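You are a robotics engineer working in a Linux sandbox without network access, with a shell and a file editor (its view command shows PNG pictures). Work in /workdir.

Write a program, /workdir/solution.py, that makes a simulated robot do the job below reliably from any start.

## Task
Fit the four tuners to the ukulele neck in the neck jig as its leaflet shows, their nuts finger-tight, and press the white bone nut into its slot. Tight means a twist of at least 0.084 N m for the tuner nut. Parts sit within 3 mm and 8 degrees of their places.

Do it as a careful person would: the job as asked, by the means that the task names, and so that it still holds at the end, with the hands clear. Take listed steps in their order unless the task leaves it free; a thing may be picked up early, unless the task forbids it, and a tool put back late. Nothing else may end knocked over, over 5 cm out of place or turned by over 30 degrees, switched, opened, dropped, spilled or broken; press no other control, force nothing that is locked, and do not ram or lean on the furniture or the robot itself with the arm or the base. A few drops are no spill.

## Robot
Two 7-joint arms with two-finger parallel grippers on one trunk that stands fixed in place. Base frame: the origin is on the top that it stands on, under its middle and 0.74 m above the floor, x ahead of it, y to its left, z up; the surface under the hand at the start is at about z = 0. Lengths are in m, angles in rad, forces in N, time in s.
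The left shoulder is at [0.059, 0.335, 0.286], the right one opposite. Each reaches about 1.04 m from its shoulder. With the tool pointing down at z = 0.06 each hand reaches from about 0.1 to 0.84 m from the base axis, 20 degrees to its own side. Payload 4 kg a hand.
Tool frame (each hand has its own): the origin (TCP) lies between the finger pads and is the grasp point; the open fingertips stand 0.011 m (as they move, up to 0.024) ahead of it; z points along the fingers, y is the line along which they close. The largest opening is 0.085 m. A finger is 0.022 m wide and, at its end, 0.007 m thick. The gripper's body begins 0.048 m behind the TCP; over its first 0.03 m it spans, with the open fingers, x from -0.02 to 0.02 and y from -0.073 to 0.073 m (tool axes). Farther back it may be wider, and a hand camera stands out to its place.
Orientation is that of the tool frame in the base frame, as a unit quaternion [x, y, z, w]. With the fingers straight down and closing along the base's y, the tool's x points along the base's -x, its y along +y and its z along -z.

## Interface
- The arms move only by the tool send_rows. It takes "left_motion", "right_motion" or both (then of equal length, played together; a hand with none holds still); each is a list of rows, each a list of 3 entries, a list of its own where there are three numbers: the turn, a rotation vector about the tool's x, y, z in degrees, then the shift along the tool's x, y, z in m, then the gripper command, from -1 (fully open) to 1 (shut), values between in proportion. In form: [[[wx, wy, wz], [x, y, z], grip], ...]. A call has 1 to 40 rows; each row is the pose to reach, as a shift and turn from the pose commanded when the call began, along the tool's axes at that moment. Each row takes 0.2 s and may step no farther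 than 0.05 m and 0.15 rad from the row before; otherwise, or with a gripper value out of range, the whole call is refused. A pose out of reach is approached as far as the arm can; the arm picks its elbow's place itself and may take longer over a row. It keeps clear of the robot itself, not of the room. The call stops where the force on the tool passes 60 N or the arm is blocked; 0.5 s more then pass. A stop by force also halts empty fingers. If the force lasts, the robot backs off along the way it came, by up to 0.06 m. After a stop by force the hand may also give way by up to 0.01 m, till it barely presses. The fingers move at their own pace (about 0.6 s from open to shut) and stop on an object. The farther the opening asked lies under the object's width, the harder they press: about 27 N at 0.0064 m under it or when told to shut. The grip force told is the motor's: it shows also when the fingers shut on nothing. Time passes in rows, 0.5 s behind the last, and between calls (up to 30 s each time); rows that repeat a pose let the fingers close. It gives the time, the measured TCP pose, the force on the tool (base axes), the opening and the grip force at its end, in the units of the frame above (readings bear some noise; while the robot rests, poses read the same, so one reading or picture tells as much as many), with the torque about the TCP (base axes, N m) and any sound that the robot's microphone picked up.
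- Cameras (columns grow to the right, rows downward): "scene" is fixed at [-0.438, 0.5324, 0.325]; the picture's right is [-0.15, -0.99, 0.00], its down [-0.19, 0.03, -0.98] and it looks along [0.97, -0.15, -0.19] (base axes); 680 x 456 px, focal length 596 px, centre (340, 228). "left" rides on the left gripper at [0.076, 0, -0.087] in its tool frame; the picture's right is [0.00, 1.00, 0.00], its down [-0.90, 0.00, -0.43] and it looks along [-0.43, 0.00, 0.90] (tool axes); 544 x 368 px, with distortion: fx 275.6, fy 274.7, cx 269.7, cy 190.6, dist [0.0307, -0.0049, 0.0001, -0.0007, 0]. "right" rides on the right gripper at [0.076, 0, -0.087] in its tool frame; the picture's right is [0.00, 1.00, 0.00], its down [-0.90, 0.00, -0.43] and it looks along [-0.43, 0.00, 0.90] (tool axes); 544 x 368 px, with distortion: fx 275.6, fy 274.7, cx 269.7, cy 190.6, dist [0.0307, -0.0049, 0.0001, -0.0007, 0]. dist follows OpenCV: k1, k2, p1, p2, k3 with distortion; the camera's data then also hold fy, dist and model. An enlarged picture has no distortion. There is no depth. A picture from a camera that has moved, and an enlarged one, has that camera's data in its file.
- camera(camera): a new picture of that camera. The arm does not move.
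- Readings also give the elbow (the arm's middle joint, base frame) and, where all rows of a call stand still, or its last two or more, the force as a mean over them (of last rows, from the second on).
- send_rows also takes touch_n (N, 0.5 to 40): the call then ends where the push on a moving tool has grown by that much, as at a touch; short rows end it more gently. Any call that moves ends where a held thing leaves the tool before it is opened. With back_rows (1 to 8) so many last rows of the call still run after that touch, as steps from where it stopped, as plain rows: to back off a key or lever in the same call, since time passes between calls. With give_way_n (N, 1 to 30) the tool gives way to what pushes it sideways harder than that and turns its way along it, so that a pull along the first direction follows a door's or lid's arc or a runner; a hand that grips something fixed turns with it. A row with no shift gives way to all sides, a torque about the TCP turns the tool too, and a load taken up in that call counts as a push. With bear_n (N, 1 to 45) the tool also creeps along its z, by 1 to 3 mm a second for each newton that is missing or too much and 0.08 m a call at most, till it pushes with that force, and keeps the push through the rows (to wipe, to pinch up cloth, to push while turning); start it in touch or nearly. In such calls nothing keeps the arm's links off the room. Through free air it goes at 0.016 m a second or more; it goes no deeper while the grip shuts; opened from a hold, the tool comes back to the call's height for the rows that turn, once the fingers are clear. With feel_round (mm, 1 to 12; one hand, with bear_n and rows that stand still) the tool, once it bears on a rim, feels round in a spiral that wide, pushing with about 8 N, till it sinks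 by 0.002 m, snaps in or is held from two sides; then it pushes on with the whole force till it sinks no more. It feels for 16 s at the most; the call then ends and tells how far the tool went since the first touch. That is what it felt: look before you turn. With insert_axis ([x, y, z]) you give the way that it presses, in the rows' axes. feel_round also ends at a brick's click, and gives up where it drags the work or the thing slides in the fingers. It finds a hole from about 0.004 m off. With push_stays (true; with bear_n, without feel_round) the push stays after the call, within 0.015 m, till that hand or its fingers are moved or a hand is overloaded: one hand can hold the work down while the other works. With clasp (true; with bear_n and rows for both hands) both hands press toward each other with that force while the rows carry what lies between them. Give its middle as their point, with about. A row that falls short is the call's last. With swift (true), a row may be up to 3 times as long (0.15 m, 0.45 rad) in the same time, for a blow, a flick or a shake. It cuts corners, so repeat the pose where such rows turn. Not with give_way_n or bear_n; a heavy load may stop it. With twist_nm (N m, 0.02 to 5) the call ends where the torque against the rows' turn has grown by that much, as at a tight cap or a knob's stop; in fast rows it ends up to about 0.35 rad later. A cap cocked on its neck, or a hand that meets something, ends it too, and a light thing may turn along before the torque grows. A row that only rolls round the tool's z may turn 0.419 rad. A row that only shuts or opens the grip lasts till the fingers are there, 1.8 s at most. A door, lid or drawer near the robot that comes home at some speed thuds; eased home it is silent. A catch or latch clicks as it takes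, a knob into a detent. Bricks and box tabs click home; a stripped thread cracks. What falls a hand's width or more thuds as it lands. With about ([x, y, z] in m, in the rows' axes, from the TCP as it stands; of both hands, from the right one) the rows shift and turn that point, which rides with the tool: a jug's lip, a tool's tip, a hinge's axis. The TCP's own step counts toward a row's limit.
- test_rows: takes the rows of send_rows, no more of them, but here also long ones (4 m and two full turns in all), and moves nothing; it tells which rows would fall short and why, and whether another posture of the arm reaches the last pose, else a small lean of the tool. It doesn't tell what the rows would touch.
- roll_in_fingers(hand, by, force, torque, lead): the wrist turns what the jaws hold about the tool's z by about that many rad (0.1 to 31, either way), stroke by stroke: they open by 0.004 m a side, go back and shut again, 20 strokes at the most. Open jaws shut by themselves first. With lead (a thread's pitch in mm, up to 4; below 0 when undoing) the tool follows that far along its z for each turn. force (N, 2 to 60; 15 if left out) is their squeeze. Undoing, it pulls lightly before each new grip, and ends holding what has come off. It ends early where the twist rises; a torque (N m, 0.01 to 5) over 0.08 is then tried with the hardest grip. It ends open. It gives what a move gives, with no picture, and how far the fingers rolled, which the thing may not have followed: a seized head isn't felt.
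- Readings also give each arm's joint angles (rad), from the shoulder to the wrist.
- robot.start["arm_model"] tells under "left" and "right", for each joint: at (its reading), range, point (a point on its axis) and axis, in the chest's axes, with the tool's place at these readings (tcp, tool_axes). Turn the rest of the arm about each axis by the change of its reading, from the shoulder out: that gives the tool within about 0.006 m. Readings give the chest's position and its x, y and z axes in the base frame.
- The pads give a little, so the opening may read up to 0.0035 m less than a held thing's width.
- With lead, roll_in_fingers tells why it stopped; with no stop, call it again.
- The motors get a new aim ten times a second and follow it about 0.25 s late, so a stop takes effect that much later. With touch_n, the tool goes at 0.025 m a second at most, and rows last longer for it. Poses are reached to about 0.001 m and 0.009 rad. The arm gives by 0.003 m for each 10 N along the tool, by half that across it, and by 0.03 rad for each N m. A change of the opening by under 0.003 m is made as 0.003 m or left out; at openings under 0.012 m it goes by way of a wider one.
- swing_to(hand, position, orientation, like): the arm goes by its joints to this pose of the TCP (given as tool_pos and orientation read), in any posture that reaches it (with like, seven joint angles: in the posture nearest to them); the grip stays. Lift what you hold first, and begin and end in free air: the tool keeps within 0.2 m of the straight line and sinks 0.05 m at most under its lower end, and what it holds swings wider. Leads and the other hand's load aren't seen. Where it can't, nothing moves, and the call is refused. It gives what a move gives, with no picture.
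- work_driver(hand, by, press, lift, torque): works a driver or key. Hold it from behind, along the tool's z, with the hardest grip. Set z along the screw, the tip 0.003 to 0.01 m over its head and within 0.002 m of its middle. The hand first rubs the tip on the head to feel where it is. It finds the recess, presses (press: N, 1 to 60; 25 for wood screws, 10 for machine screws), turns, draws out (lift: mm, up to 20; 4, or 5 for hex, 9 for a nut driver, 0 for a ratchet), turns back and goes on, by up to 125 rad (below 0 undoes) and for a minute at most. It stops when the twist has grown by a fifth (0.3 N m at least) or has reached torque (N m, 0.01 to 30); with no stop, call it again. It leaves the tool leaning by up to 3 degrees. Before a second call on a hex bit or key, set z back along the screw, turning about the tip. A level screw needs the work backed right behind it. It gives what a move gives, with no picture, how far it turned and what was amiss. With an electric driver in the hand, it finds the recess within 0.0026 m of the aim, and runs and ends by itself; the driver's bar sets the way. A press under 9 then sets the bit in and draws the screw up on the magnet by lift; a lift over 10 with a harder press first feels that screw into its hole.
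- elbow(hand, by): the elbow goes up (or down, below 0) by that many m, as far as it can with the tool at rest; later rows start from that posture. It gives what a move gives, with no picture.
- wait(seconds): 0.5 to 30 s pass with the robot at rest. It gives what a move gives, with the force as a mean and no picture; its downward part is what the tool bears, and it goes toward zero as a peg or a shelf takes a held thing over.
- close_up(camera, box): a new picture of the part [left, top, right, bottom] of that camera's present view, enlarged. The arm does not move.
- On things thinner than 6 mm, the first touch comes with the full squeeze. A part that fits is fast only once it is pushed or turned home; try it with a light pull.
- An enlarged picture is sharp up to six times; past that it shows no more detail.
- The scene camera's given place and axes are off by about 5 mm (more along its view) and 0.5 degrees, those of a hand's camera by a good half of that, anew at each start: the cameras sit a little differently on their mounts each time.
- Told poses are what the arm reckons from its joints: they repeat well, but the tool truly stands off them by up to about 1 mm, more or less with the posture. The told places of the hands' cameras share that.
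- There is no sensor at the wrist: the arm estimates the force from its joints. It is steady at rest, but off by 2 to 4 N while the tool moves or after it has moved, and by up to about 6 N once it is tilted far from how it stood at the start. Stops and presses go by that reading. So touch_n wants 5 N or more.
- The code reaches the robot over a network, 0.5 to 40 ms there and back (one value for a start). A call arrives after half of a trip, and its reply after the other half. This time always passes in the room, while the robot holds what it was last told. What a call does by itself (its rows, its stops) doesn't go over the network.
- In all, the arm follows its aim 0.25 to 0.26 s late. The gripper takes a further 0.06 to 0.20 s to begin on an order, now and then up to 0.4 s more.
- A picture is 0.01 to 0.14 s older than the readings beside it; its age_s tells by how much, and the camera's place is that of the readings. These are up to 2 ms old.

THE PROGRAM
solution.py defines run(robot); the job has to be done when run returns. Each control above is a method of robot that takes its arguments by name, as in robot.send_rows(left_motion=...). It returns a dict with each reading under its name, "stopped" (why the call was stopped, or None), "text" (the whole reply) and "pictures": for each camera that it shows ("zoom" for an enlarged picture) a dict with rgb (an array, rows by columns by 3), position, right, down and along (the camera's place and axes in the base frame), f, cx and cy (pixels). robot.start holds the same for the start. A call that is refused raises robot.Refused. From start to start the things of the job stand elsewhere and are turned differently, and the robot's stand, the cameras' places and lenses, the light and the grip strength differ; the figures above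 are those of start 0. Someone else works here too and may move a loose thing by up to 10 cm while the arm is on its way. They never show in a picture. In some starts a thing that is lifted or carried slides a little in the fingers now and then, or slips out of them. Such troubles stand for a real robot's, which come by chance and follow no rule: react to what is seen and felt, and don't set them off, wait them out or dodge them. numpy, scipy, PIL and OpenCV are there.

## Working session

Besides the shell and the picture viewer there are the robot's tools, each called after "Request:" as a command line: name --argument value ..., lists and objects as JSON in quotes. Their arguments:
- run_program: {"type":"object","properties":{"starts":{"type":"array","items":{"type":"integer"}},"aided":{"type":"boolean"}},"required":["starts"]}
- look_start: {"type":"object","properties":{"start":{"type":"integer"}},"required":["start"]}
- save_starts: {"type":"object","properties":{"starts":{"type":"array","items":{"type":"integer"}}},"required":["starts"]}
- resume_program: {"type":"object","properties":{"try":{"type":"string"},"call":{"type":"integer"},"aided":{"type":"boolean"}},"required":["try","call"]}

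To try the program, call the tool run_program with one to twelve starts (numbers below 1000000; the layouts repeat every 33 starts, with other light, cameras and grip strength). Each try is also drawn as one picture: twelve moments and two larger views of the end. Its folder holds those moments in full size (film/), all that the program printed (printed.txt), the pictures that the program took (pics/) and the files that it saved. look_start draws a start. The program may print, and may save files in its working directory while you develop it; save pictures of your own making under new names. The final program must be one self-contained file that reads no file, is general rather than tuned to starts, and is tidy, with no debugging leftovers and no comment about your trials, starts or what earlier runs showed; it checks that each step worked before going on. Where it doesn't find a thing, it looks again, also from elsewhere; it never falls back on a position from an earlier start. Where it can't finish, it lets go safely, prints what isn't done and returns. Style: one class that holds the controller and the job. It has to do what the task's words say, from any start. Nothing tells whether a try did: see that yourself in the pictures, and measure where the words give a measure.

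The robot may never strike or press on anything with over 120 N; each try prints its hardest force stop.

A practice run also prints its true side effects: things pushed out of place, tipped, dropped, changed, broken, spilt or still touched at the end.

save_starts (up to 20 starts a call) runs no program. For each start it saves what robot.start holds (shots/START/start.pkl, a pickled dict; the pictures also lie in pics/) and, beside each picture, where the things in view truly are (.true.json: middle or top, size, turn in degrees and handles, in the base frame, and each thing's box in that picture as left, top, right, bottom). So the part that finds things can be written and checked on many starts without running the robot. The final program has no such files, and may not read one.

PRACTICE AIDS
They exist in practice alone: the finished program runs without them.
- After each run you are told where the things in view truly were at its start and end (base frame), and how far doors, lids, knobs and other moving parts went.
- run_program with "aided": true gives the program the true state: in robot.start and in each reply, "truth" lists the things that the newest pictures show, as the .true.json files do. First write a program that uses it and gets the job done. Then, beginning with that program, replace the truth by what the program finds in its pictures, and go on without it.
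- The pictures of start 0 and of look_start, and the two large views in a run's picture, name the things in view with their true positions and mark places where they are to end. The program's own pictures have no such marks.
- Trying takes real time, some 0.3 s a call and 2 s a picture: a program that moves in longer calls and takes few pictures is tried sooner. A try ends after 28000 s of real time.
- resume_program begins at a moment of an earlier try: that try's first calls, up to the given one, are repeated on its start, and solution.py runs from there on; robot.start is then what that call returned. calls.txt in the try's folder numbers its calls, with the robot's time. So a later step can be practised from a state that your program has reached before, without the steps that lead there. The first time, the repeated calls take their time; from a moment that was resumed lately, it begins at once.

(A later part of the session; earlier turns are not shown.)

View /workdir/dev/m.png

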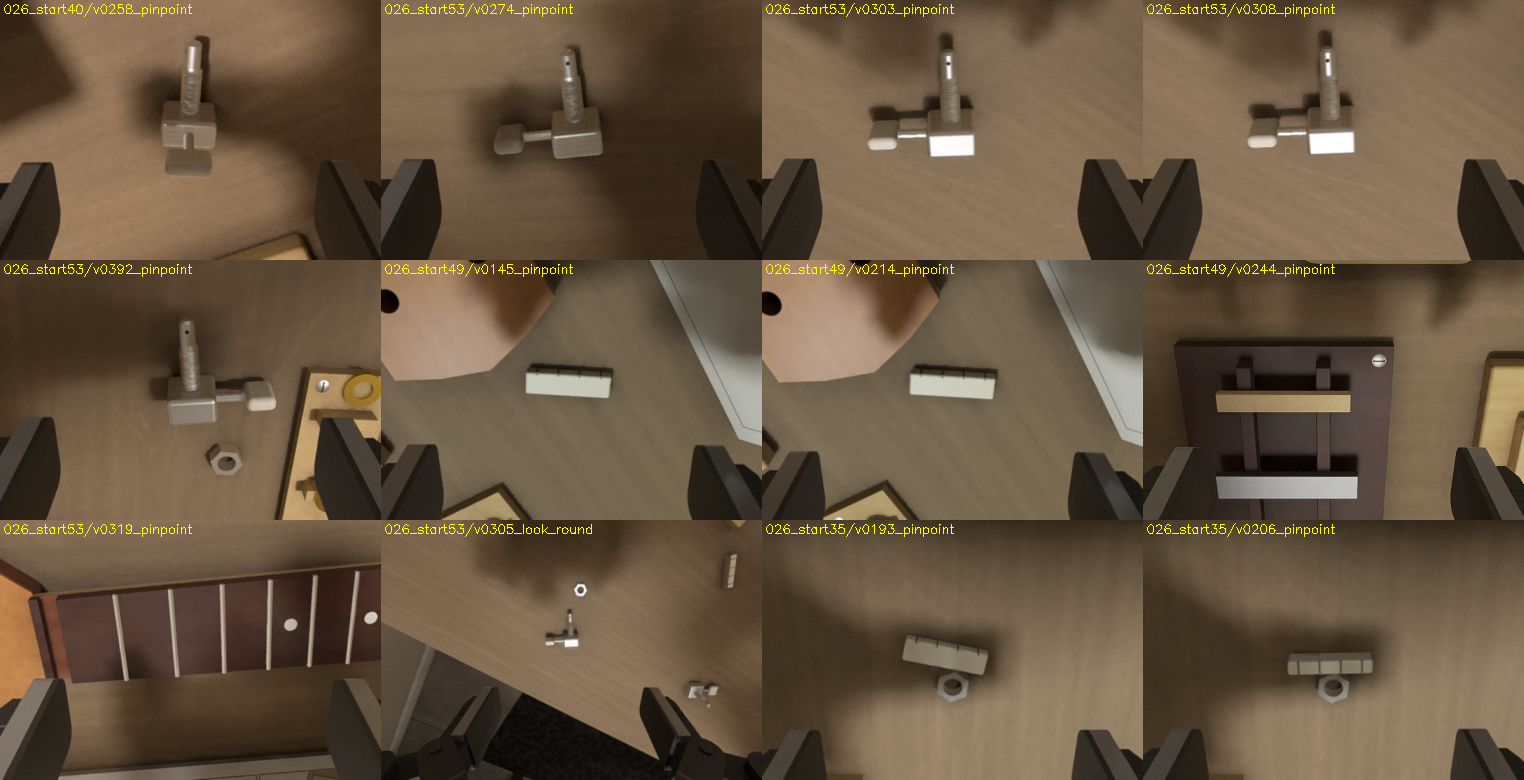

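```bash
cd /workdir; wc -l dev/src/*.py; cat dev/src/a_vision.py
```

```text
  497 dev/src/a_vision.py
  347 dev/src/b_control.py
  385 dev/src/c_fetch.py
  207 dev/src/d_job.py
 1436 total
"""Fit four tuners, their washers and nuts, and the bone nut to a ukulele neck.

Parts are found by matching their outlines in the pictures of the hand cameras.
Each camera is calibrated on the jig, and every part is measured again in the
fingers, right above its place, before it is put in.
"""
import itertools
from types import SimpleNamespace

import cv2
import numpy as np
from scipy import ndimage, optimize, spatial
from scipy.spatial.transform import Rotation

MM = 0.001
UP = np.array([0.0, 0.0, 1.0])
HANDS = ("left", "right")


# ---------------------------------------------------------------- geometry

def turn(vector):
    return Rotation.from_rotvec(vector).as_matrix()


def turn_of(matrix):
    return Rotation.from_matrix(matrix).as_rotvec()


def wrap(angle, period=2 * np.pi):
    return (angle + period / 2) % period - period / 2


def heading(angle):
    return np.array([np.cos(angle), np.sin(angle), 0.0])


def bearing(vector):
    return np.arctan2(vector[1], vector[0])


def gap(a, b):
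    """Level distance between two points."""
    return np.hypot(a[0] - b[0], a[1] - b[1])


def tilt_of(axes):
    """The angle between the third of these axes and the vertical."""
    return np.arccos(min(1.0, abs(axes[2, 2])))


def tool_down(yaw, lean=0.0):
    """Fingers down and the camera looking toward yaw; they lean that way by lean."""
    return turn(UP * yaw) @ turn([0, -lean, 0]) @ np.diag([-1.0, 1.0, -1.0])


def fingertip(width):
    """How far the fingertips stand ahead of the TCP at this opening."""
    return np.sqrt(0.05715 ** 2 - (width / 2 - 0.006) ** 2) - 0.03295


def attitude(pose):
    """A pose is x, y, z, yaw and perhaps two tilts about the base's x and y."""
    level = turn(UP * pose[3])
    return turn([pose[4], pose[5], 0]) @ level if len(pose) > 4 else level


def spot(pose, *local_mm):
    """A point of a thing, given in mm in its own frame."""
    return pose[:3] + attitude(pose) @ np.array(local_mm) * MM


def carried(outline, position, axes):
    return np.hstack([outline[:, :3] @ axes.T + position, outline[:, 3:] @ axes.T])


def placed(outline, pose):
    return carried(outline, pose[:3], attitude(pose))


# An outline has a point and a tangent in each row; its thing lies to the left.

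def path(corners, z, step, inset=0.0, closed=True):
    corners = np.array(corners, float)
    rows = []
    for a, b in list(zip(corners, np.roll(corners, -1, 0)))[:None if closed else -1]:
        length = np.linalg.norm(b - a)
        along = (b - a) / length
        for s in np.linspace(inset, length - inset, max(2, round(length / step))):
            rows.append([*(a + s * along) * MM, z * MM, *along, 0])
    return np.array(rows)


def box(x, y, length, width, z, step, inset=0.0, hole=False):
    corners = [(x + i * length / 2, y + j * width / 2)
               for i, j in ((-1, -1), (1, -1), (1, 1), (-1, 1))]
    return path(corners[::-1] if hole else corners, z, step, inset)


def circle(x, y, radius, z, count, hole=False):
    a = np.arange(count) * 2 * np.pi / count
    sense = -1 if hole else 1
    return np.stack([(x + radius * np.cos(a)) * MM, (y + radius * np.sin(a)) * MM,
                     np.full(count, z * MM), -sense * np.sin(a), sense * np.cos(a), 0 * a], 1)


def prism(outline, height):
    """The corners of the solid that stands on an outline."""
    return np.vstack([outline[:, :3], outline[:, :3] + height * MM * UP])


def silhouette(solids):
    """The outline of these convex solids together, seen from above."""
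    hulls = [spatial.ConvexHull(solid[:, :2] * (1 + 0.01 * solid[:, 2:])) for solid in solids]
    rows = []
    for solid, hull in zip(solids, hulls):
        for a, b in zip(solid[hull.vertices], np.roll(solid[hull.vertices], -1, 0)):
            count = round(gap(a, b) / MM)
            for point in a + np.outer(np.arange(count) + 0.5, b - a) / max(count, 1):
                if all(max(other.equations @ np.r_[point[:2], 1]) > 0.0005 for other in hulls if other is not hull):
                    rows.append(np.r_[point, (b - a) / gap(a, b)])
    return np.array(rows)


# ---------------------------------------------------------------- the kit
# Sizes in mm. Each thing's origin is on its underside. The jig and the neck
# have theirs amid the four posts, with x toward the heel.

POSTS = [(-24, -20), (-24, 20), (24, -20), (24, 20)]
JIG_CORNERS = [(69, 39), (69, 63), (-69, 63), (-69, -63), (69, -63), (69, -39), (320, -39), (320, 39)]
JIG = np.vstack([path(JIG_CORNERS, 12, 6, 3)] + [box(x, y, 23, 21, 15, 6, 3, hole=True) for x, y in POSTS])
JIG_RIM = np.vstack([path([(69, 50), (69, 63), (0, 63)], 12, 1, 1.5, closed=False),
                     path([(0, -63), (69, -63), (69, -50)], 12, 1, 1.5, closed=False)])
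PLATE = np.vstack([box(0, 0, 88, 72, 15, 2.5, 2)]
                  + [box(x, y, 23, 21, 15, 2.5, 3, hole=True) for x, y in POSTS])
HEAD_CORNERS = [(66, 18), (48, 33), (-52, 37), (-60.5, 18), (-66, 0),
                (-60.5, -18), (-52, -37), (48, -33), (66, -18)]
HEAD_RIM = path(HEAD_CORNERS, 12, 2.5, 1.5, closed=False)
HEAD = np.vstack([HEAD_RIM] + [circle(x, y, 4.6, 12, 20, hole=True) for x, y in POSTS])
HEAD_NEAR = HEAD[HEAD[:, 0] > 0.008]
LIP = path([(66, -18), (66, 18)], 20, 0.5, 1.5, closed=False)
RACK = box(0, 0, 160, 36, 6, 3, 2)
BUTTON = box(27.6, 0, 13.6, 16.9, 5.6, 1, 2.5)
TUNER = np.vstack([box(0, 0, 19.4, 21, 10, 1.5, 2), BUTTON[::2],
                   path([(12, -1.7), (20, -1.7)], 6, 1.5, closed=False),
                   path([(20, 1.7), (12, 1.7)], 6, 1.5, closed=False)])
TUNER_ENDS = np.vstack([box(0, 0, 19.4, 21, 10, 0.7, 2), BUTTON])
TUNER_ENDS = TUNER_ENDS[(np.abs(TUNER_ENDS[:, 1]) > 0.004) & (np.abs(TUNER_ENDS[:, 1]) < 0.01)]
POST_TOP = circle(0, 0, 3, 41.3, 36)
POST_FACE = circle(0, 0, 2.25, 42, 36)
NUT_CORNERS = [7.5 * heading(a)[:2] for a in np.radians(np.arange(0, 360, 60))]
NUT_RIM = path(NUT_CORNERS, 6, 1, 0.8)
NUT = np.vstack([NUT_RIM, circle(0, 0, 4.22, 6, 26, hole=True)])
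WASHER_RIM = circle(0, 0, 7.9, 1.5, 48)
WASHER = np.vstack([circle(0, 0, 7.85, 1.8, 48), circle(0, 0, 4.35, 1.8, 26, hole=True)])
BONE = np.vstack([box(0, 0, 5.8, 35.8, 10, 1.2, 0.8),
                  path([(2.9, 17.9), (-2.9, 17.9)], 10, 0.4, 0.8, closed=False),
                  path([(-2.9, -17.9), (2.9, -17.9)], 10, 0.4, 0.8, closed=False)])
GROOVES = np.array([-13.5, -4.5, 4.5, 13.5])
SOLIDS = {"tuner": [prism(box(0, 0, 19.4, 22, 0, 30), 10), prism(circle(0, 0, 4, 10, 12), 23),
                    prism(circle(0, 0, 3, 33, 12), 9), prism(box(15, 0, 12, 3.4, 3.3, 30), 3.4),
                    prism(box(27.6, 0, 13.6, 16.9, 2.2, 30), 5.6)],
          "nut": [prism(path(NUT_CORNERS, 0, 30), 6)],
          "bone nut": [prism(box(0, 0, 5.8, 35.8, 0, 30), 10)]}

# The level faces that a loose part may lie on.
JIG_TOPS = [path(JIG_CORNERS, 12, 3), box(0, 0, 88, 72, 15, 3)]
NECK_TOPS = [path(HEAD_CORNERS, 12, 3), path([(66, -18), (310, -23), (310, 23), (66, 18)], 20, 3)]
RACK_TOPS = [box(0, 0, 160, 36, 6, 3)] + [box(x, 0, 6, 24, 14, 1.5) for x in (-60, -20, 20, 60)]

# Weights of red, green and blue that make a material stand out from the rest.
PALE = np.array([-0.7, 0.0, 1.0])
PINE = np.array([0.0, 1.0, -0.3])
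PLY = np.array([0.0, 0.0, 1.0])
ORANGE = np.array([1.6, -0.8, -0.3])
BRASS = np.array([0.0, 1.0, -1.0])
BRASS_OR_GLARE = np.array([BRASS, [0.0, 0.4, 0.0]]).T


def kind(name, outline, material, period, score, width, hold, turns, in_hand=None, play=0, side=0):
    """How to know a part and how to take it.

    It looks the same every period degrees, and is sure from this score on. It is
    width wide between the pads, the fingertips come to its point hold, and the
    hand may be turned against it by any of turns. The camera then sees in_hand of
    it, and it may sit off by play: mm along the tool's axes, then mrad about them.
    So much of its side looks just like its top.
    """
    return SimpleNamespace(name=name, outline=outline, material=material, period=np.radians(period), score=score,
                           width=width * MM, hold=np.array(hold) * MM, turns=np.radians(turns), ready=True,
                           in_hand=in_hand, play=np.array(play) * MM + 1e-6, side=side * MM)


def awkward(name, roll, tilt, period, score, width, hold, turns=(180,)):
    """A part that is turned about its z by roll degrees, then tipped toward x, and must be set down anew."""
    axes = turn([0, np.radians(tilt), 0]) @ turn(UP * np.radians(roll))
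    drop = (np.vstack(SOLIDS[name]) @ axes[2]).min()
    solids = [solid @ axes.T - drop * UP for solid in SOLIDS[name]]
    part = kind(name, silhouette(solids), PALE, period, score, width, hold, turns)
    part.ready, part.tilt, part.corners = False, tilt, np.vstack(solids)
    return part


KINDS = {part.name: part for part in (
    kind("tuner", TUNER, PALE, 360, 0.62, 22, (0, 0, 4), (0, 180), TUNER_ENDS, (2, 0, 0.1, 0, 2, 0)),
    kind("neck", HEAD, ORANGE, 360, 0.62, 36, (95, 0, 4), (0,), HEAD_NEAR, (2, 0.2, 0.2, 2, 20, 20)),
    kind("washer", WASHER, BRASS_OR_GLARE, 10, 0.5, 16, (0, 0, 0), range(0, 360, 6), WASHER,
         (2, 0.1, 0.3, 5, 30, 0), side=1.6),
    kind("nut", NUT, PALE, 60, 0.8, 13, (0, 0, 1), range(0, 360, 60), NUT, (2, 0.1, 0, 0, 0, 0)),
    kind("bone nut", BONE, PALE, 180, 0.84, 6, (0, 0, 5), (90, 270), BONE, (2, 0, 0, 0, 0, 0), side=9.7))}
FALLEN = [awkward("tuner", 180, 96, 360, 0.6, 8, (27, 0, 0.7)),
          awkward("tuner", 90, 97, 360, 0.6, 8, (27, 0, 0.7)),
          awkward("tuner", -90, 97, 360, 0.6, 8, (27, 0, 0.7)),
          awkward("tuner", 0, 130, 360, 0.6, 22, (6, 0, 14)),
          awkward("nut", 30, 90, 180, 0.8, 14, (8, 0, 1)),
          awkward("bone nut", 0, 90, 180, 0.8, 36, (11, 0, 0.7))]
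UPSIDE_DOWN = awkward("bone nut", 0, 180, 180, 1, 36, (7, 0, 3))
BY_THE_POST = awkward("tuner", 0, 0, 360, 1, 8, (0, 0, 22), range(0, 360, 30))


def fitting(z, hover, field, marks, mark_z, material, entry, slack, rim):
    """How to put a part in, with lengths in mm.

    It is let down to the height z on the jig. When it hovers so high over that, a
    picture of field (x and z from its seat, and radius) shows it and one of the marks,
    whose origin is at mark_z. The last entry of the way down is gone by touch, and
    the part is in if no more than slack of it is left. It then shows the outline rim.
    """
    return SimpleNamespace(z=z, hover=hover * MM, field=np.array(field) * MM, marks=marks, mark_z=mark_z,
                           material=material, entry=entry * MM, slack=slack * MM, rim=rim)


FITTINGS = {
    "tuner": fitting(12, 16, (0, 20, 48), [PLATE], 0, PLY, 7, 2.3, TUNER),
    "neck": fitting(24, 36, (40, 36, 40), [JIG_RIM], 0, PINE, 34, 26, HEAD_RIM),
    "washer": fitting(36, 44, (0, 32, 26), [POST_TOP, POST_FACE], 12, PALE, 22, 2, WASHER_RIM),
    "nut": fitting(45, 35, (0, 23, 24), [POST_TOP, POST_FACE], 12, PALE, 13, 2.5, NUT_RIM),
    "bone nut": fitting(41, 12, (0, 7, 36), [LIP], 24, ORANGE, 7, 2.4, BONE)}
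SLOT = (73, 0)          # the bone nut's place on the jig
HEAD_TOP = 36           # heights on the jig, in mm
WASHER_TOP = 38
BONE_TOP = 50
PITCH = 1.25            # of the tuners' thread
THREAD = 7              # the way of a nut from where it takes to the washer
TWIST = 0.13            # N m, to be safely over finger-tight


# ---------------------------------------------------------------- vision

FRAME = np.array([544, 368])        # size of a hand camera's picture
FOCUS = 275.0                       # and its focal length, roughly
CONTRAST = 0.025                    # an edge counts in full if it is well over this steep


def camera_axes(picture):
    return np.array([picture["right"], picture["down"], picture["along"]]).T


def mounted(view, mount):
    """The view with its camera at this place and with these axes in the tool's frame."""
    view.eye, view.axes = view.tcp + view.tool @ mount[0], view.tool @ mount[1]
    return view


def project(view, points):
    c = (points - view.eye) @ view.axes
    return view.centre + view.f * c[..., :2] / np.maximum(c[..., 2:], 1e-3)


def unproject(view, pixels, z):
    flat = (np.asarray(pixels, float) - view.centre) / view.f
    ray = np.concatenate([flat, np.ones_like(flat[..., :1])], -1) @ view.axes.T
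    return view.eye + ray * (z - view.eye[2]) / np.minimum(ray[..., 2:], -1e-3)


def visible(view, points):
    """Which points are in the picture and not behind a finger."""
    pixels = project(view, points)
    seen = np.all((pixels > 2) & (pixels < np.array(view.size) - 3), -1)
    eye = (view.eye - view.tcp) @ view.tool
    ray = (points - view.eye) @ view.tool + 1e-9
    inner, tip = view.width / 2, fingertip(view.width)
    for x, y0, y1, z0, z1 in ((0.012, inner + 0.0008, inner + 0.009, tip - 0.04, tip + 0.001),
                              (0.009, inner + 0.007, inner + 0.022, tip - 0.04, tip - 0.004),
                              (0.02, min(inner, 0.012 + inner / 2), inner + 0.06, -0.07, tip - 0.03)):
        for side in (-1, 1):
            a = (np.array([-x, side * y0, z0]) - eye) / ray
            b = (np.array([x, side * y1, z1]) - eye) / ray
            enter, leave = np.minimum(a, b).max(-1), np.maximum(a, b).min(-1)
            seen &= (enter > leave) | (enter > 1)
    return seen


def from_above(view, centre, z, half, step):
    """The log colours of a level square as seen from straight above."""
    ticks = np.arange(-half, half + 1) * step
    x, y = np.meshgrid(centre[0] + ticks, centre[1] + ticks)
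    points = np.stack([x, y, np.full_like(x, z)], -1)
    pixels = project(view, points).astype(np.float32)
    shrink = step * view.f / np.linalg.norm(points[half, half] - view.eye)
    smooth = cv2.GaussianBlur(view.rgb, (0, 0), max(0.5, 0.4 * shrink))
    colours = cv2.remap(smooth, pixels[..., 0], pixels[..., 1], cv2.INTER_LINEAR,
                        borderMode=cv2.BORDER_REPLICATE)
    return np.log(colours + 10), points, visible(view, points)


def matches(view, outlines, material, centre, radius, step):
    """How well each outline fits the picture for each level shift of it; 1 is a full score."""
    level = np.median(outlines[0][:, 2])
    shapes = []
    for edges in outlines:
        ends = np.array([edges[:, :3], edges[:, :3] + 1e-4 * edges[:, 3:]])
        flat, ahead = (unproject(view, project(view, ends), level) if radius < 0.1 else ends)[..., :2]
        tangents = (ahead - flat) / (np.linalg.norm(ahead - flat, axis=1, keepdims=True) + 1e-12)
        shapes.append((np.rint((flat - centre[:2]) / step).astype(int), tangents))
    arm = max(np.abs(cells).max() for cells, _ in shapes)
    span = int(np.ceil(radius / step))
    colours, _, seen = from_above(view, centre, level, span + arm, step)
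    scores = np.full((len(shapes), 2 * span + 1, 2 * span + 1), -1.0, np.float32)
    for weights in material.reshape(3, -1).T:
        shade = (colours @ weights).astype(np.float32)
        slope = np.stack([ndimage.gaussian_filter(shade, 1.0, order=o) for o in ((0, 1), (1, 0))], -1)
        slope /= np.sqrt(np.sum(slope ** 2, -1, keepdims=True) + CONTRAST ** 2)
        slope *= ndimage.binary_erosion(seen)[..., None]
        for score, (cells, tangents) in zip(scores, shapes):
            (x0, y0), (x1, y1) = cells.min(0), cells.max(0)
            stencil = np.zeros((y1 - y0 + 1, x1 - x0 + 1, 2), np.float32)
            np.add.at(stencil, (cells[:, 1] - y0, cells[:, 0] - x0), tangents[:, ::-1] * [-1, 1])
            part = np.ascontiguousarray(slope[arm + y0:arm + y1 + 2 * span + 1, arm + x0:arm + x1 + 2 * span + 1])
            np.maximum(score, cv2.matchTemplate(part, stencil, cv2.TM_CCORR) / len(cells), out=score)
    return scores


def peaks(scores, poses, step, count=1):
    """The best of these matches, each as its score and its pose moved to where it fits."""
    best, found = scores.max(0), []
    for _ in range(count):
        _, score, _, (i, j) = cv2.minMaxLoc(best)
        pose = poses[scores[:, j, i].argmax()].copy()
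        pose[:2] += (np.array([i, j]) - len(best) // 2) * step
        found.append((score, pose))
        cv2.circle(best, (i, j), int(0.012 / step), -1.0, -1)
    return found


def search(view, outline, material, centre, radius, yaws, step, count=1):
    """The best level poses of an outline near centre, as (score, pose)."""
    poses = [np.r_[centre[:3], yaw] for yaw in yaws]
    scores = matches(view, [placed(outline, pose) for pose in poses], material, centre, radius, step)
    return peaks(scores, poses, step, count)


def brass_spots(view, centre, radius):
    """Rough poses of the washers near centre, known by their colour."""
    step = 0.0007
    colours, points, seen = from_above(view, centre, centre[2], int(radius / step), step)
    usual = np.median(np.log(view.rgb[::4, ::4] + 10) @ BRASS)
    labels, count = ndimage.label(ndimage.binary_fill_holes(seen & (colours @ BRASS > usual + 0.6)))
    spots = [points[labels == k] for k in 1 + np.flatnonzero(np.bincount(labels.ravel())[1:] > 120)]
    return [np.r_[s.mean(0), 0] for s in spots if np.ptp(s, axis=0).max() < 0.024]


def grooved(view, pose, x, z):
    """Whether the strings' grooves cross the line along a bone nut through its point x, z."""
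    def shade(shifts):
        points = np.array([[spot(pose, x, y + shift, z) for y in GROOVES] for shift in shifts])
        return ndimage.map_coordinates(view.rgb.sum(2), project(view, points).T[::-1], order=1)

    return np.median(shade(np.linspace(-1, 1, 9)).min(1) / shade([-2, 2]).min(1)) < 0.86


def bone_lies(view, part, pose):
    """How a bone nut really lies, told by its grooves, as (part, pose)."""
    if part.ready:
        return part if grooved(view, pose, 0, 10) else UPSIDE_DOWN, pose
    flipped = np.r_[spot(pose, 10, 0, 0), pose[3] + np.pi]
    facing, averted = (pose, flipped) if (view.eye - pose[:3]) @ heading(pose[3]) > 0 else (flipped, pose)
    return part, facing if grooved(view, facing, 10, 3) else averted


def edge_points(view, edges, material, reach):
    """Where the picture's edge lies across each outline point, and how clear it is."""
    pixels = project(view, edges[:, :3])
    along = project(view, edges[:, :3] + 1e-4 * edges[:, 3:]) - pixels
    along /= np.linalg.norm(along, axis=1, keepdims=True) + 1e-12
    outward = along[:, ::-1] * [-1, 1]
    offsets = np.arange(-reach - 3, reach + 3.1, 0.5)
    profile = 0
    for k in range(-2, 3):
        at = ((pixels + k * along)[:, None] + outward[:, None] * offsets[:, None]).astype(np.float32)
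        profile = profile + cv2.remap(view.rgb, at[..., 0], at[..., 1], cv2.INTER_LINEAR,
                                      borderMode=cv2.BORDER_REPLICATE) / 5
    shades = (profile / (profile.mean(1, keepdims=True) + 10)) @ material.reshape(3, -1)
    fall = -2 * ndimage.gaussian_filter1d(shades, 1.8, axis=1, order=1)[:, 5:-5].min(-1)
    rows, peak = np.arange(len(edges)), np.argmax(fall[:, 1:-1], 1) + 1
    a, b, c = (fall[rows, peak + k] for k in (-1, 0, 1))
    offset = offsets[peak + 5] + 0.25 * np.clip((a - c) / np.minimum(a - 2 * b + c, -1e-9), -2, 2)
    clear = np.clip((b - 0.008) / 0.025, 0, 1) * (b >= a) * (b >= c)
    return pixels + outward * offset[:, None], outward, clear * visible(view, edges[:, :3])


def fit(views, shape, guess, spread, material, reaches=(6, 3, 2), start=None):
    """Refine guess till shape(values, view) lies on the edges of the pictures.

    Gives the values and the share of the visible outline that has an edge.
    """
    guess, spread = np.array(guess, float), np.array(spread, float)
    values = guess if start is None else start
    for reach in reaches:
        found = [edge_points(v, shape(values, v), material, reach) for v in views]
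        clear = np.concatenate([f[2] for f in found])

        def misses(trial):
            return np.concatenate([np.sum((project(v, shape(trial, v)[:, :3]) - at) * outward, 1)
                                   for v, (at, outward, _) in zip(views, found)])

        miss = misses(values)
        jacobian = np.stack([(misses(values + 0.001 * d) - miss) * 1000 for d in np.diag(spread)], 1)
        step = np.zeros(len(values))
        for k in range(8):
            weight = clear / (1 + ((miss + jacobian @ step) / max(0.6, reach / 1.5 ** k)) ** 2)
            step = -np.linalg.solve(jacobian.T @ (jacobian * weight[:, None]) + np.eye(len(step)),
                                    jacobian.T @ (weight * miss) + (values - guess) / spread)
        values = values + step * spread
    shown = sum(visible(v, shape(values, v)[:, :3]).sum() for v in views)
    near = np.abs(miss + jacobian @ step) < 1.5
    return values, np.sum(clear * near) / max(shown, 0.3 * len(clear))


def fit_pose(views, outline, guess, spread, material, reaches=(6, 3, 2)):
    return fit(views, lambda pose, _: placed(outline, pose), guess, spread, material, reaches)


def as_seen(part, position, axes, view):
    """A part's outline, taken down its side where that faces the camera."""
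    edges = carried(part.in_hand, position, axes)
    facing = np.sum(np.cross(edges[:, 3:], axes[:, 2]) * (view.eye - edges[:, :3]), 1) > 0
    return edges - np.outer(facing, np.r_[part.side * axes[:, 2], 0, 0, 0])


def find_washer(views, near):
    """A washer's height and tilt from two pictures, and the share of its outline that they show."""
    def shape(values, view):
        # The arm may stand a little off its told pose in the second picture.
        position = values[:3] + np.r_[values[6:], 0] * (view is views[1])
        return as_seen(KINDS["washer"], position, attitude(values), view)

    fits, step = [], 0.0006
    for tilt in [(0, 0)] + [0.8 * heading(a)[:2] for a in np.radians(np.arange(0, 360, 45))]:
        found = []
        for z in near[2] + np.arange(-12, 13, 3) * MM:
            pose = np.r_[unproject(views[0], project(views[0], near[:3]), z), 0, tilt]
            scores = sum(matches(view, [shape(np.r_[pose, 0, 0], view)], BRASS_OR_GLARE,
                                 pose, 0.014, step) for view in views)
            found += peaks(scores, [pose], step)
        fits.append(fit(views, shape, np.r_[max(found, key=lambda f: f[0])[1], 0, 0],
                        [0.002, 0.002, 0.004, 1e-6, 0.3, 0.3, 0.0005, 0.0005], BRASS_OR_GLARE, (6, 4, 3, 2)))
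    values, share = max(fits, key=lambda f: f[1])
    return values[:6], share


def finger_edges(width):
    """The edges of the fingertips that their camera sees against the jig, in the tool's frame."""
    inner, tip = width / 2 / MM, fingertip(width) / MM - 0.4
    right = np.vstack([path([(9.7, inner + 1), (9.7, inner + 5.5)], tip, 0.4, closed=False),
                       path([(-4.7, inner), (7.7, inner)], tip, 0.6, closed=False)])
    return np.vstack([right, right * [1, -1, 1, -1, 1, -1]])


def fit_mount(views, seen, told):
    """The camera's mount and the jig's pose that explain pictures of the plate and the fingers.

    seen holds the plate's pose in each view, as that view's camera was placed so far.
    The arm may stand a little off its told pose in each of them.
    """
    def mount(values):
        return told[0] + values[:3], turn(values[3:6]) @ told[1]

    def shape(values, view):
        offset, axes = mount(values)
        eye, off = view.tcp + view.tool @ offset, values[11:].reshape(-1, 3)[[v is view for v in views]][0]
        plate = placed(PLATE, values[6:10] + np.r_[off, 0]) - np.r_[eye, 0, 0, 0]
        # Halfway along their rays the fingers' edges look the same and aren't hidden by the fingers.
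        fingers = (carried(finger_edges(values[10]), view.tcp, view.tool) - np.r_[eye, 0, 0, 0]) / 2
        # A camera off its place sees the same as one on it would of a moved scene.
        return carried(np.vstack([plate, fingers]), view.eye, view.axes @ (view.tool @ axes).T)

    def misses(values):
        pixels = [project(v, shape(values, v)[:len(PLATE):6, :3]) - project(v, placed(PLATE, pose)[::6, :3])
                  for v, pose in zip(views, seen)]
        return np.r_[np.ravel(pixels), (values - guess) / spread]

    guess = np.r_[np.zeros(6), np.mean(seen, 0) * [1, 1, 0, 1], views[0].width, np.zeros(3 * len(views))]
    spread = np.r_[[0.004] * 3, [0.008] * 3, 0.02, 0.02, 0.0007, 0.1, 0.001, [0.0004] * 3 * len(views)]
    start = optimize.least_squares(misses, guess, x_scale=spread).x
    values, share = fit(views, shape, guess, spread, PLY, (10, 6, 3, 2), start)
    return mount(values), values[6:10], share
```

```bash
cd /workdir; cat dev/src/b_control.py
```

```text
# ---------------------------------------------------------------- the robot

CARRY = 0.092           # height of the TCP between places
PARKED = 0.47           # height of the TCP of the idle hand
WRIST = 0.31            # from the TCP back to the middle of the wrist
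TOUCH = 7.0             # N
# Where the table is looked over: x and y in the jig's frame (mm), and the camera's turn.
LOOKOUTS = [(50, 0, 0), (-140, 0, 0), (-330, 0, 0), (240, 0, 0), (120, -110, 1), (-70, -110, 1),
            (-260, -110, 1), (-330, 110, 0), (-140, 110, 1), (50, 110, 1)]
# Balls round the camera, the knuckles and the wrist: x, y, z in the tool's frame, and radius.
HAND_SHAPE = np.array([[0.08, 0, -0.1, 0.035], [0, 0.04, -0.06, 0.025], [0, -0.04, -0.06, 0.025],
                       [0, 0, -0.16, 0.045], [0, 0, -0.24, 0.045], [0, 0, -0.31, 0.045]])
# How the hand may lean to reach a part: about its closing line, and across it.
LEANS = [(lean, cant) for cant in (0, 0.09, -0.09) for lean in (0, 0.06, -0.06, 0.12, -0.12, 0.18, -0.18, 0.25, -0.25)]
LEANING = 0.22          # a washer that seems tilted by less than this lies flat
PAD = 0.011             # half the width of a finger
RIGHTING = 1.25         # how far the hand leans to stand a fallen part up


def above(position):
    return np.array([*position[:2], CARRY])


def lowest(tips, axes):
    """The height of the fingers' lower corners."""
    return tips[2] - PAD * abs(axes[2, 0])


def crowding(points, tips, axes, width):
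    """A cost for these points, and all under them, being in the way of a hand whose fingers end at tips."""
    foot = lowest(tips, axes)
    points = points[points[:, 2] > foot + 0.0005]
    balls = tips + (HAND_SHAPE[:, :3] - fingertip(width) * UP) @ axes.T
    apart = np.linalg.norm(points[:, None] - balls, axis=2) - HAND_SHAPE[:, 3]
    near = points[gap(points.T, tips) < 0.06]
    x, y, z = ((np.vstack([near - np.outer(near[:, 2] - foot, t * UP) for t in (0, 0.3, 0.6)]) - tips) @ axes).T
    outside = width / 2 + 0.012 + np.clip(-z - 0.003, 0, 0.012)
    room = np.max([np.abs(x) - PAD, np.abs(y) - outside, width / 2 - np.abs(y), z], 0)
    return 2000 * max(0, 0.003 - min(room.min(initial=1), apart.min(initial=1)))


class UkuleleFitter:
    """Drives the two arms and does the job, step by step."""

    def __init__(self, robot):
        self.robot, self.now = robot, robot.start
        self.arms = robot.start["arm_model"]
        self.chest = np.array(robot.start["chest position"])
        self.shoulder, self.aim, self.grip, self.told_mount = {}, {}, {}, {}
        for hand in HANDS:
            arm, picture = self.arms[hand], robot.start["pictures"][hand]
            tcp, tool = self.forward(hand, arm["at"])[:2]
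            self.shoulder[hand] = self.chest + [*arm["point"][0][:2], 0]
            self.aim[hand], self.grip[hand] = (tcp, tool), -1.0
            self.told_mount[hand] = (tool.T @ (picture["position"] - tcp), tool.T @ camera_axes(picture))
        self.mount = dict(self.told_mount)
        self.active = None      # the hand that is down at work
        self.jig = None         # its pose as first seen
        self.jig_for = {}       # its pose as each calibrated hand reckons it
        self.known = []         # things seen lying about
        self.lookouts = 0       # how many strips of the table were looked over
        self.rack = None        # the pose of the washers' rack
        self.dismissed = []     # things that a close look did not find
        self.dropped = set()    # the kinds of part that may lie anywhere and anyhow
        self.vacated = []       # places on the table that parts were taken from
        self.fitted = []        # the parts that are in place
        self.held = None        # the part that was last picked up
        self.snapped = False    # whether a push fit was heard to go home

    # ------------------------------------------------------------ arms

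    def pose(self, hand):
        return (np.array(self.now[hand + "_tool_pos"]),
                Rotation.from_quat(self.now[hand + "_orientation"]).as_matrix())

    def width(self, hand):
        return self.now[hand + "_width"]

    def forward(self, hand, joints):
        """The TCP, the tool's axes, and each joint's place and axis."""
        arm = self.arms[hand]
        axes, origin, points, hinges = np.eye(3), self.chest, [], []
        turns = turn(np.array(arm["axis"]) * (np.array(joints) - arm["at"])[:, None])
        for point, hinge, bend in zip(np.array(arm["point"]), arm["axis"], turns):
            points.append(origin + axes @ point)
            hinges.append(axes @ hinge)
            origin, axes = origin + axes @ (point - bend @ point), axes @ bend
        return (origin + axes @ arm["tcp"], axes @ np.array(arm["tool_axes"]).T,
                np.array(points), np.array(hinges))

    def joints_for(self, hand, position, axes):
        """The joint angles that give this pose with the elbow straight up."""
        out = bearing(position - WRIST * axes[:, 2] - self.shoulder[hand])
        joints = np.array([out * self.arms[hand]["axis"][0][2], 0.6, 0, 1.6, 0, 0.9, 0])
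        _, tool, _, hinges = self.forward(hand, joints)
        joints[6] = np.arctan2(np.cross(tool[:, 0], axes[:, 0]) @ hinges[6], tool[:, 0] @ axes[:, 0])
        free = [0, 1, 3, 4, 5, 6]
        for _ in range(30):
            tcp, tool, points, hinges = self.forward(hand, joints)
            miss = np.r_[position - tcp, 0.3 * turn_of(axes @ tool.T)]
            if np.abs(miss).max() < 5e-4:
                break
            jacobian = np.vstack([np.cross(hinges, tcp - points).T, 0.3 * hinges.T])[:, free]
            step = np.linalg.solve(jacobian.T @ jacobian + 1e-4 * np.eye(6), jacobian.T @ miss)
            joints[free] += np.clip(step, -0.4, 0.4)
        joints[6] = wrap(joints[6])
        return joints

    def order(self, hand, control, goal, arguments):
        """Give one order and keep track of the pose that the arm is then told to hold."""
        self.now = getattr(self.robot, control)(**arguments)
        position, axes = self.pose(hand)
        self.snapped |= "snap" in self.now["text"]
        off, twist = position - goal[0], turn_of(axes @ goal[1].T)
        if self.now["stopped"] or np.linalg.norm(off) > 0.002 or np.linalg.norm(twist) > 0.02:
            self.aim[hand] = (position, axes)
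        else:
            self.aim[hand] = (goal[0] + 0.2 * off, turn(0.2 * twist) @ goal[1])
        return not self.now["stopped"]

    def play(self, hand, poses, **options):
        """Go through these poses, one to a row; false if the arm was stopped."""
        for first in range(0, len(poses), 40):
            (start, tool), part = self.aim[hand], poses[first:first + 40]
            rows = [[np.degrees(turn_of(tool.T @ axes)).round(6).tolist(),
                     (tool.T @ (position - start)).round(7).tolist(), self.grip[hand]]
                    for position, axes in part]
            if not self.order(hand, "send_rows", part[-1], {hand + "_motion": rows, **options}):
                return False
        return True

    def move(self, hand, position, axes=None, step=0.035, **options):
        start, tool = self.aim[hand]
        twist = np.zeros(3) if axes is None else turn_of(axes @ tool.T)
        count = int(max(np.linalg.norm(position - start) / step, np.linalg.norm(twist) / 0.12)) + 1
        return self.play(hand, [(start + t * (position - start), turn(t * twist) @ tool)
                                for t in np.arange(1, count + 1) / count], **options)

    def rise(self, hand, height=CARRY, **options):
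        position = self.aim[hand][0]
        if position[2] < height - 0.003:
            self.move(hand, np.array([*position[:2], height]), **options)

    def spread(self, hand, width):
        """Set the opening for the rows to come."""
        self.grip[hand] = float(np.clip(1 - width / 0.0425, -1, 1))

    def fingers(self, hand, width):
        self.spread(hand, width)
        self.play(hand, [self.aim[hand]])

    def joints(self, hand):
        return np.array(self.now[hand + "_joint angles"])

    def swing(self, hand, position, axes):
        """Go by the joints to a pose, with the elbow up; false if the arm didn't get there."""
        try:
            self.order(hand, "swing_to", (position, axes), {
                "hand": hand, "position": position.tolist(),
                "orientation": Rotation.from_matrix(axes).as_quat().tolist(),
                "like": self.joints_for(hand, position, axes).tolist()})
        except self.robot.Refused:
            return False
        return self.is_at(hand, position, axes)

    def side_steps(self, hand, joints):
        """No step, and for a posture that is close to the robot's stand also a step away from that."""
        position, axes = self.forward(hand, joints)[:2]
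        if self.clearance(position, axes)[0] > 0.04:
            return [[]]
        places = [position + 0.06 * heading(a) for a in np.radians(np.arange(0, 360, 30))]
        place = max(places, key=lambda p: 300 * self.clearance(p, axes)[0] - self.strain(hand, p, axes))
        return [[], [self.joints_for(hand, place, axes)]]

    def routes(self, hand, goal):
        """Lists of postures to pass on the way to goal, the clearest and shortest first."""
        now, shoulder, routes = self.joints(hand), self.shoulder[hand], []
        drawn_in = [self.joints_for(hand, np.array([shoulder[0] + reach, shoulder[1], height]), tool_down(1))
                    for reach, height in ((0.34, CARRY + 0.01), (0.22, 0.15), (0.32, 0.36))]
        for first, last in itertools.product(self.side_steps(hand, now), self.side_steps(hand, goal)):
            routes.append(first + last)
            ends = (first + [now])[0], (last + [goal])[0]
            for posture, rolls in itertools.product(drawn_in, ([now[6]] * 2, [goal[6]] * 2, [now[6], goal[6]])):
                routes.append(first + [np.r_[end[0] + end[2] * self.arms[hand]["axis"][0][2], posture[1:6], roll]
                                       for end, roll in zip(ends, np.clip(rolls, -2.95, 2.95))] + last)

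        def room(postures):
            return np.min([self.clearance(*self.forward(hand, q)[:2]) for q in postures], 0)

        def cost(route):
            legs = list(zip([now] + route, route + [goal]))
            lack = enough - room([a + t * (b - a) for a, b in legs for t in np.linspace(0, 1, 12)])
            return 1000 * max(0, *lack) + sum(np.abs(b - a).max() + 0.3 for a, b in legs)

        enough = np.minimum(0.025, room([now, goal]) - 0.003)
        return sorted(routes, key=cost)

    def sweep(self, hand, position, axes):
        """Swing to a pose by the first route that the arm takes; true if it got there."""
        goal, loaded = self.joints_for(hand, position, axes), self.holds(self.held)
        self.rise(hand)
        for attempt in range(8):
            if loaded and not self.holds(self.held):
                break
            route = [self.forward(hand, q)[:2] for q in self.routes(hand, goal)[attempt]]
            if all(self.swing(hand, *pose) for pose in route + [(position, axes)]):
                return True
        return False

    def travel(self, hand, position, axes):
        """Go to a pose in free air, with the other hand out of the way; true if it got there."""
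        if self.active != hand:
            self.park(HANDS[hand == "left"])
            self.active = hand
        return self.sweep(hand, position, axes)

    def is_at(self, hand, position, axes):
        tcp, tool = self.pose(hand)
        return np.linalg.norm(tcp - position) < 0.003 and np.linalg.norm(turn_of(tool @ axes.T)) < 0.03

    def park(self, hand):
        """Put a hand high up and to its own side, but short of the walls."""
        shoulder = self.shoulder[hand]
        spots = [np.array([*(shoulder + 0.38 * heading(a))[:2], PARKED])
                 for a in np.radians(np.arange(-45, 61, 15))]
        limit = max(0.3, self.on_jig(shoulder)[0]) + 0.01
        position = max(spots, key=lambda p: gap(p, spot(self.jig, -100, 0, 0))
                       - 10 * max(0, -0.24 - self.on_jig(p)[1], self.on_jig(p)[0] - limit))
        outward = bearing(position - shoulder)
        axes = min((tool_down(outward + side) for side in (-0.8, 0.8)),
                   key=lambda a: abs(self.joints_for(hand, position, a)[6] - self.joints(hand)[6]))
        if not self.is_at(hand, position, axes):
            self.sweep(hand, position, axes)

    # ------------------------------------------------------------ choice of a posture

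    def on_jig(self, point):
        """A point in the jig's frame."""
        return (point - self.jig[:3]) @ attitude(self.jig)

    def is_on_jig(self, pose):
        x, y = self.on_jig(pose[:3])[:2]
        return -0.069 < x < 0.32 and abs(y) < (0.063 if x < 0.069 else 0.039)

    def clearance(self, position, axes):
        """How far the hand keeps from the table and the robot's own stand, and from the row of leaflets."""
        points = position + HAND_SHAPE[:, :3] @ axes.T
        x, y, z = points.T
        pedestal = np.hypot(np.hypot(x, y), np.maximum(z - 0.04, 0)) - 0.057
        mast = np.hypot(x + 0.255 * z - 0.0155, y) - 0.017
        feet = [np.hypot(gap(points.T, foot), np.maximum(z - 0.2, 0)) - 0.07 for foot in self.shoulder.values()]
        leaflets = self.on_jig(points)[:, 1] + 0.185 + np.where(z < 0.3, 0.35 * z, 0.18)
        return [np.min(room - HAND_SHAPE[:, 3]) for room in ([pedestal, mast, *feet, z + 0.02], leaflets)]

    def strain(self, hand, position, axes):
        """How awkward a pose is for this arm; over 100 if it is out of reach."""
        stretch = np.linalg.norm(position - WRIST * axes[:, 2] - self.shoulder[hand])
        if not 0.252 < stretch < 0.726:
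            return 200.0
        bend, roll = np.abs(self.joints_for(hand, position, axes)[5:])
        room = self.clearance(position, axes)
        return (150 * max(0, 0.28 - stretch, stretch - 0.68) + 100 * max(0, 0.03 - min(room))
                + 1000 * max(0, 0.006 - room[0])
                + (200 if roll > 3.0 or bend > 1.95 else 10 * max(0, roll - 2.8)))

    def easiest(self, ways):
        """The way with the least cost; each has a hand, its poses and a cost of its own."""
        best, least = None, 100.0
        for way in sorted(ways, key=lambda w: w.cost):
            cost = way.cost + 3.0 * (way.hand != self.active)
            if cost < least and way.hand == self.active:
                cost += 0.3 * np.abs(self.joints_for(way.hand, *way.poses[0]) - self.joints(way.hand)).max()
            for position, axes in way.poses:
                cost += self.strain(way.hand, position, axes) if cost < least else 0
            if cost < least:
                best, least = way, cost
        return best

    # ------------------------------------------------------------ cameras

    def snap(self, hand, left, top, right, bottom):
        """An enlarged part of the hand's view, given in shares of the whole."""
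        box_px = [float(v) for v in np.array([left, top, right, bottom]) * np.tile(FRAME, 2)]
        picture = self.robot.close_up(camera=hand, box=box_px)["pictures"]["zoom"]
        tcp, tool = self.pose(hand)
        view = SimpleNamespace(rgb=picture["rgb"].astype(np.float32), size=picture["rgb"].shape[1::-1],
                               f=picture["f"], centre=np.array([picture["cx"], picture["cy"]]),
                               tcp=tcp, tool=tool, width=self.width(hand))
        return mounted(view, self.mount[hand])

    def look(self, hand, point, radius):
        """A picture that just takes in this much round a point."""
        tcp, tool = self.pose(hand)
        offset, axes = self.mount[hand]
        ray = ((point - tcp) @ tool - offset) @ axes
        half = np.clip(FOCUS * radius * np.linalg.norm(ray) / ray[2] ** 2 / FRAME[1], 0.5 / 6, 0.5)
        middle = np.clip(0.5 + FOCUS * ray[:2] / ray[2] / FRAME, half, 1 - half)
        return self.snap(hand, *(middle - half), *(middle + half))

    # ------------------------------------------------------------ finding things

    def find_jig(self):
        """Raise the hands and look about till the jig is seen."""
        for hand in HANDS:
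            position, axes = self.aim[hand]
            self.rise(hand, 0.38)
            yaw = bearing(position - self.shoulder[hand])
            yaw += np.copysign(max(0.3, abs(wrap(-yaw))), wrap(-yaw))
            self.swing(hand, self.aim[hand][0], tool_down(yaw))
        best = (0.0, None)
        for lean, side in ((-0.4, 0), (0, 0), (-0.2, 1.2), (-0.2, -1.2)):
            for hand in HANDS:
                position, axes = self.aim[hand]
                leaning = tool_down(bearing(-axes[:, 0]) + side, lean)
                self.swing(hand, position + WRIST * (leaning[:, 2] - axes[:, 2]), leaning)
                view = self.snap(hand, 0, 0, 1, 1)
                self.swing(hand, position, axes)
                found = search(view, JIG, PINE, np.array([0.45, 0.15, 0]), 0.5,
                               np.radians(np.arange(0, 360, 3)), 0.004)
                best = max([best] + found, key=lambda f: f[0])
                if best[0] > 0.58:
                    self.jig = best[1]
                    return
        if best[0] < 0.4:
            raise RuntimeError("the jig was not found")
        self.jig = best[1]

    def calibrate(self, hand):
        """Turn the hand above the jig's pockets to learn how its camera really sits."""
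        middle = above(self.jig)
        outward = bearing(middle - self.shoulder[hand])
        yaws = sorted(outward + np.radians([55, 180, 305]), key=lambda a: abs(
            self.joints_for(hand, middle, tool_down(a))[6] - self.joints(hand)[6]))
        views, seen = [], []
        self.fingers(hand, 0.03)
        for yaw in yaws:
            self.travel(hand, middle, tool_down(yaw))
            views.append(self.look(hand, spot(self.jig, 0, 0, 15), 0.075))
            rough = search(views[-1], JIG, PINE, self.jig, 0.04,
                           self.jig[3] + np.radians(np.arange(-6, 7, 1.5)), 0.001)[0][1]
            seen.append(fit_pose(views[-1:], PLATE, rough, [0.003, 0.003, 0.008, 0.03], PLY, (12, 6, 3, 2))[0])
        self.mount[hand], self.jig_for[hand], share = fit_mount(views, seen, self.told_mount[hand])
        if share < 0.5:
            raise RuntimeError(f"the {hand} camera could not be set on the jig")
        self.jig = self.jig_for[hand]
```

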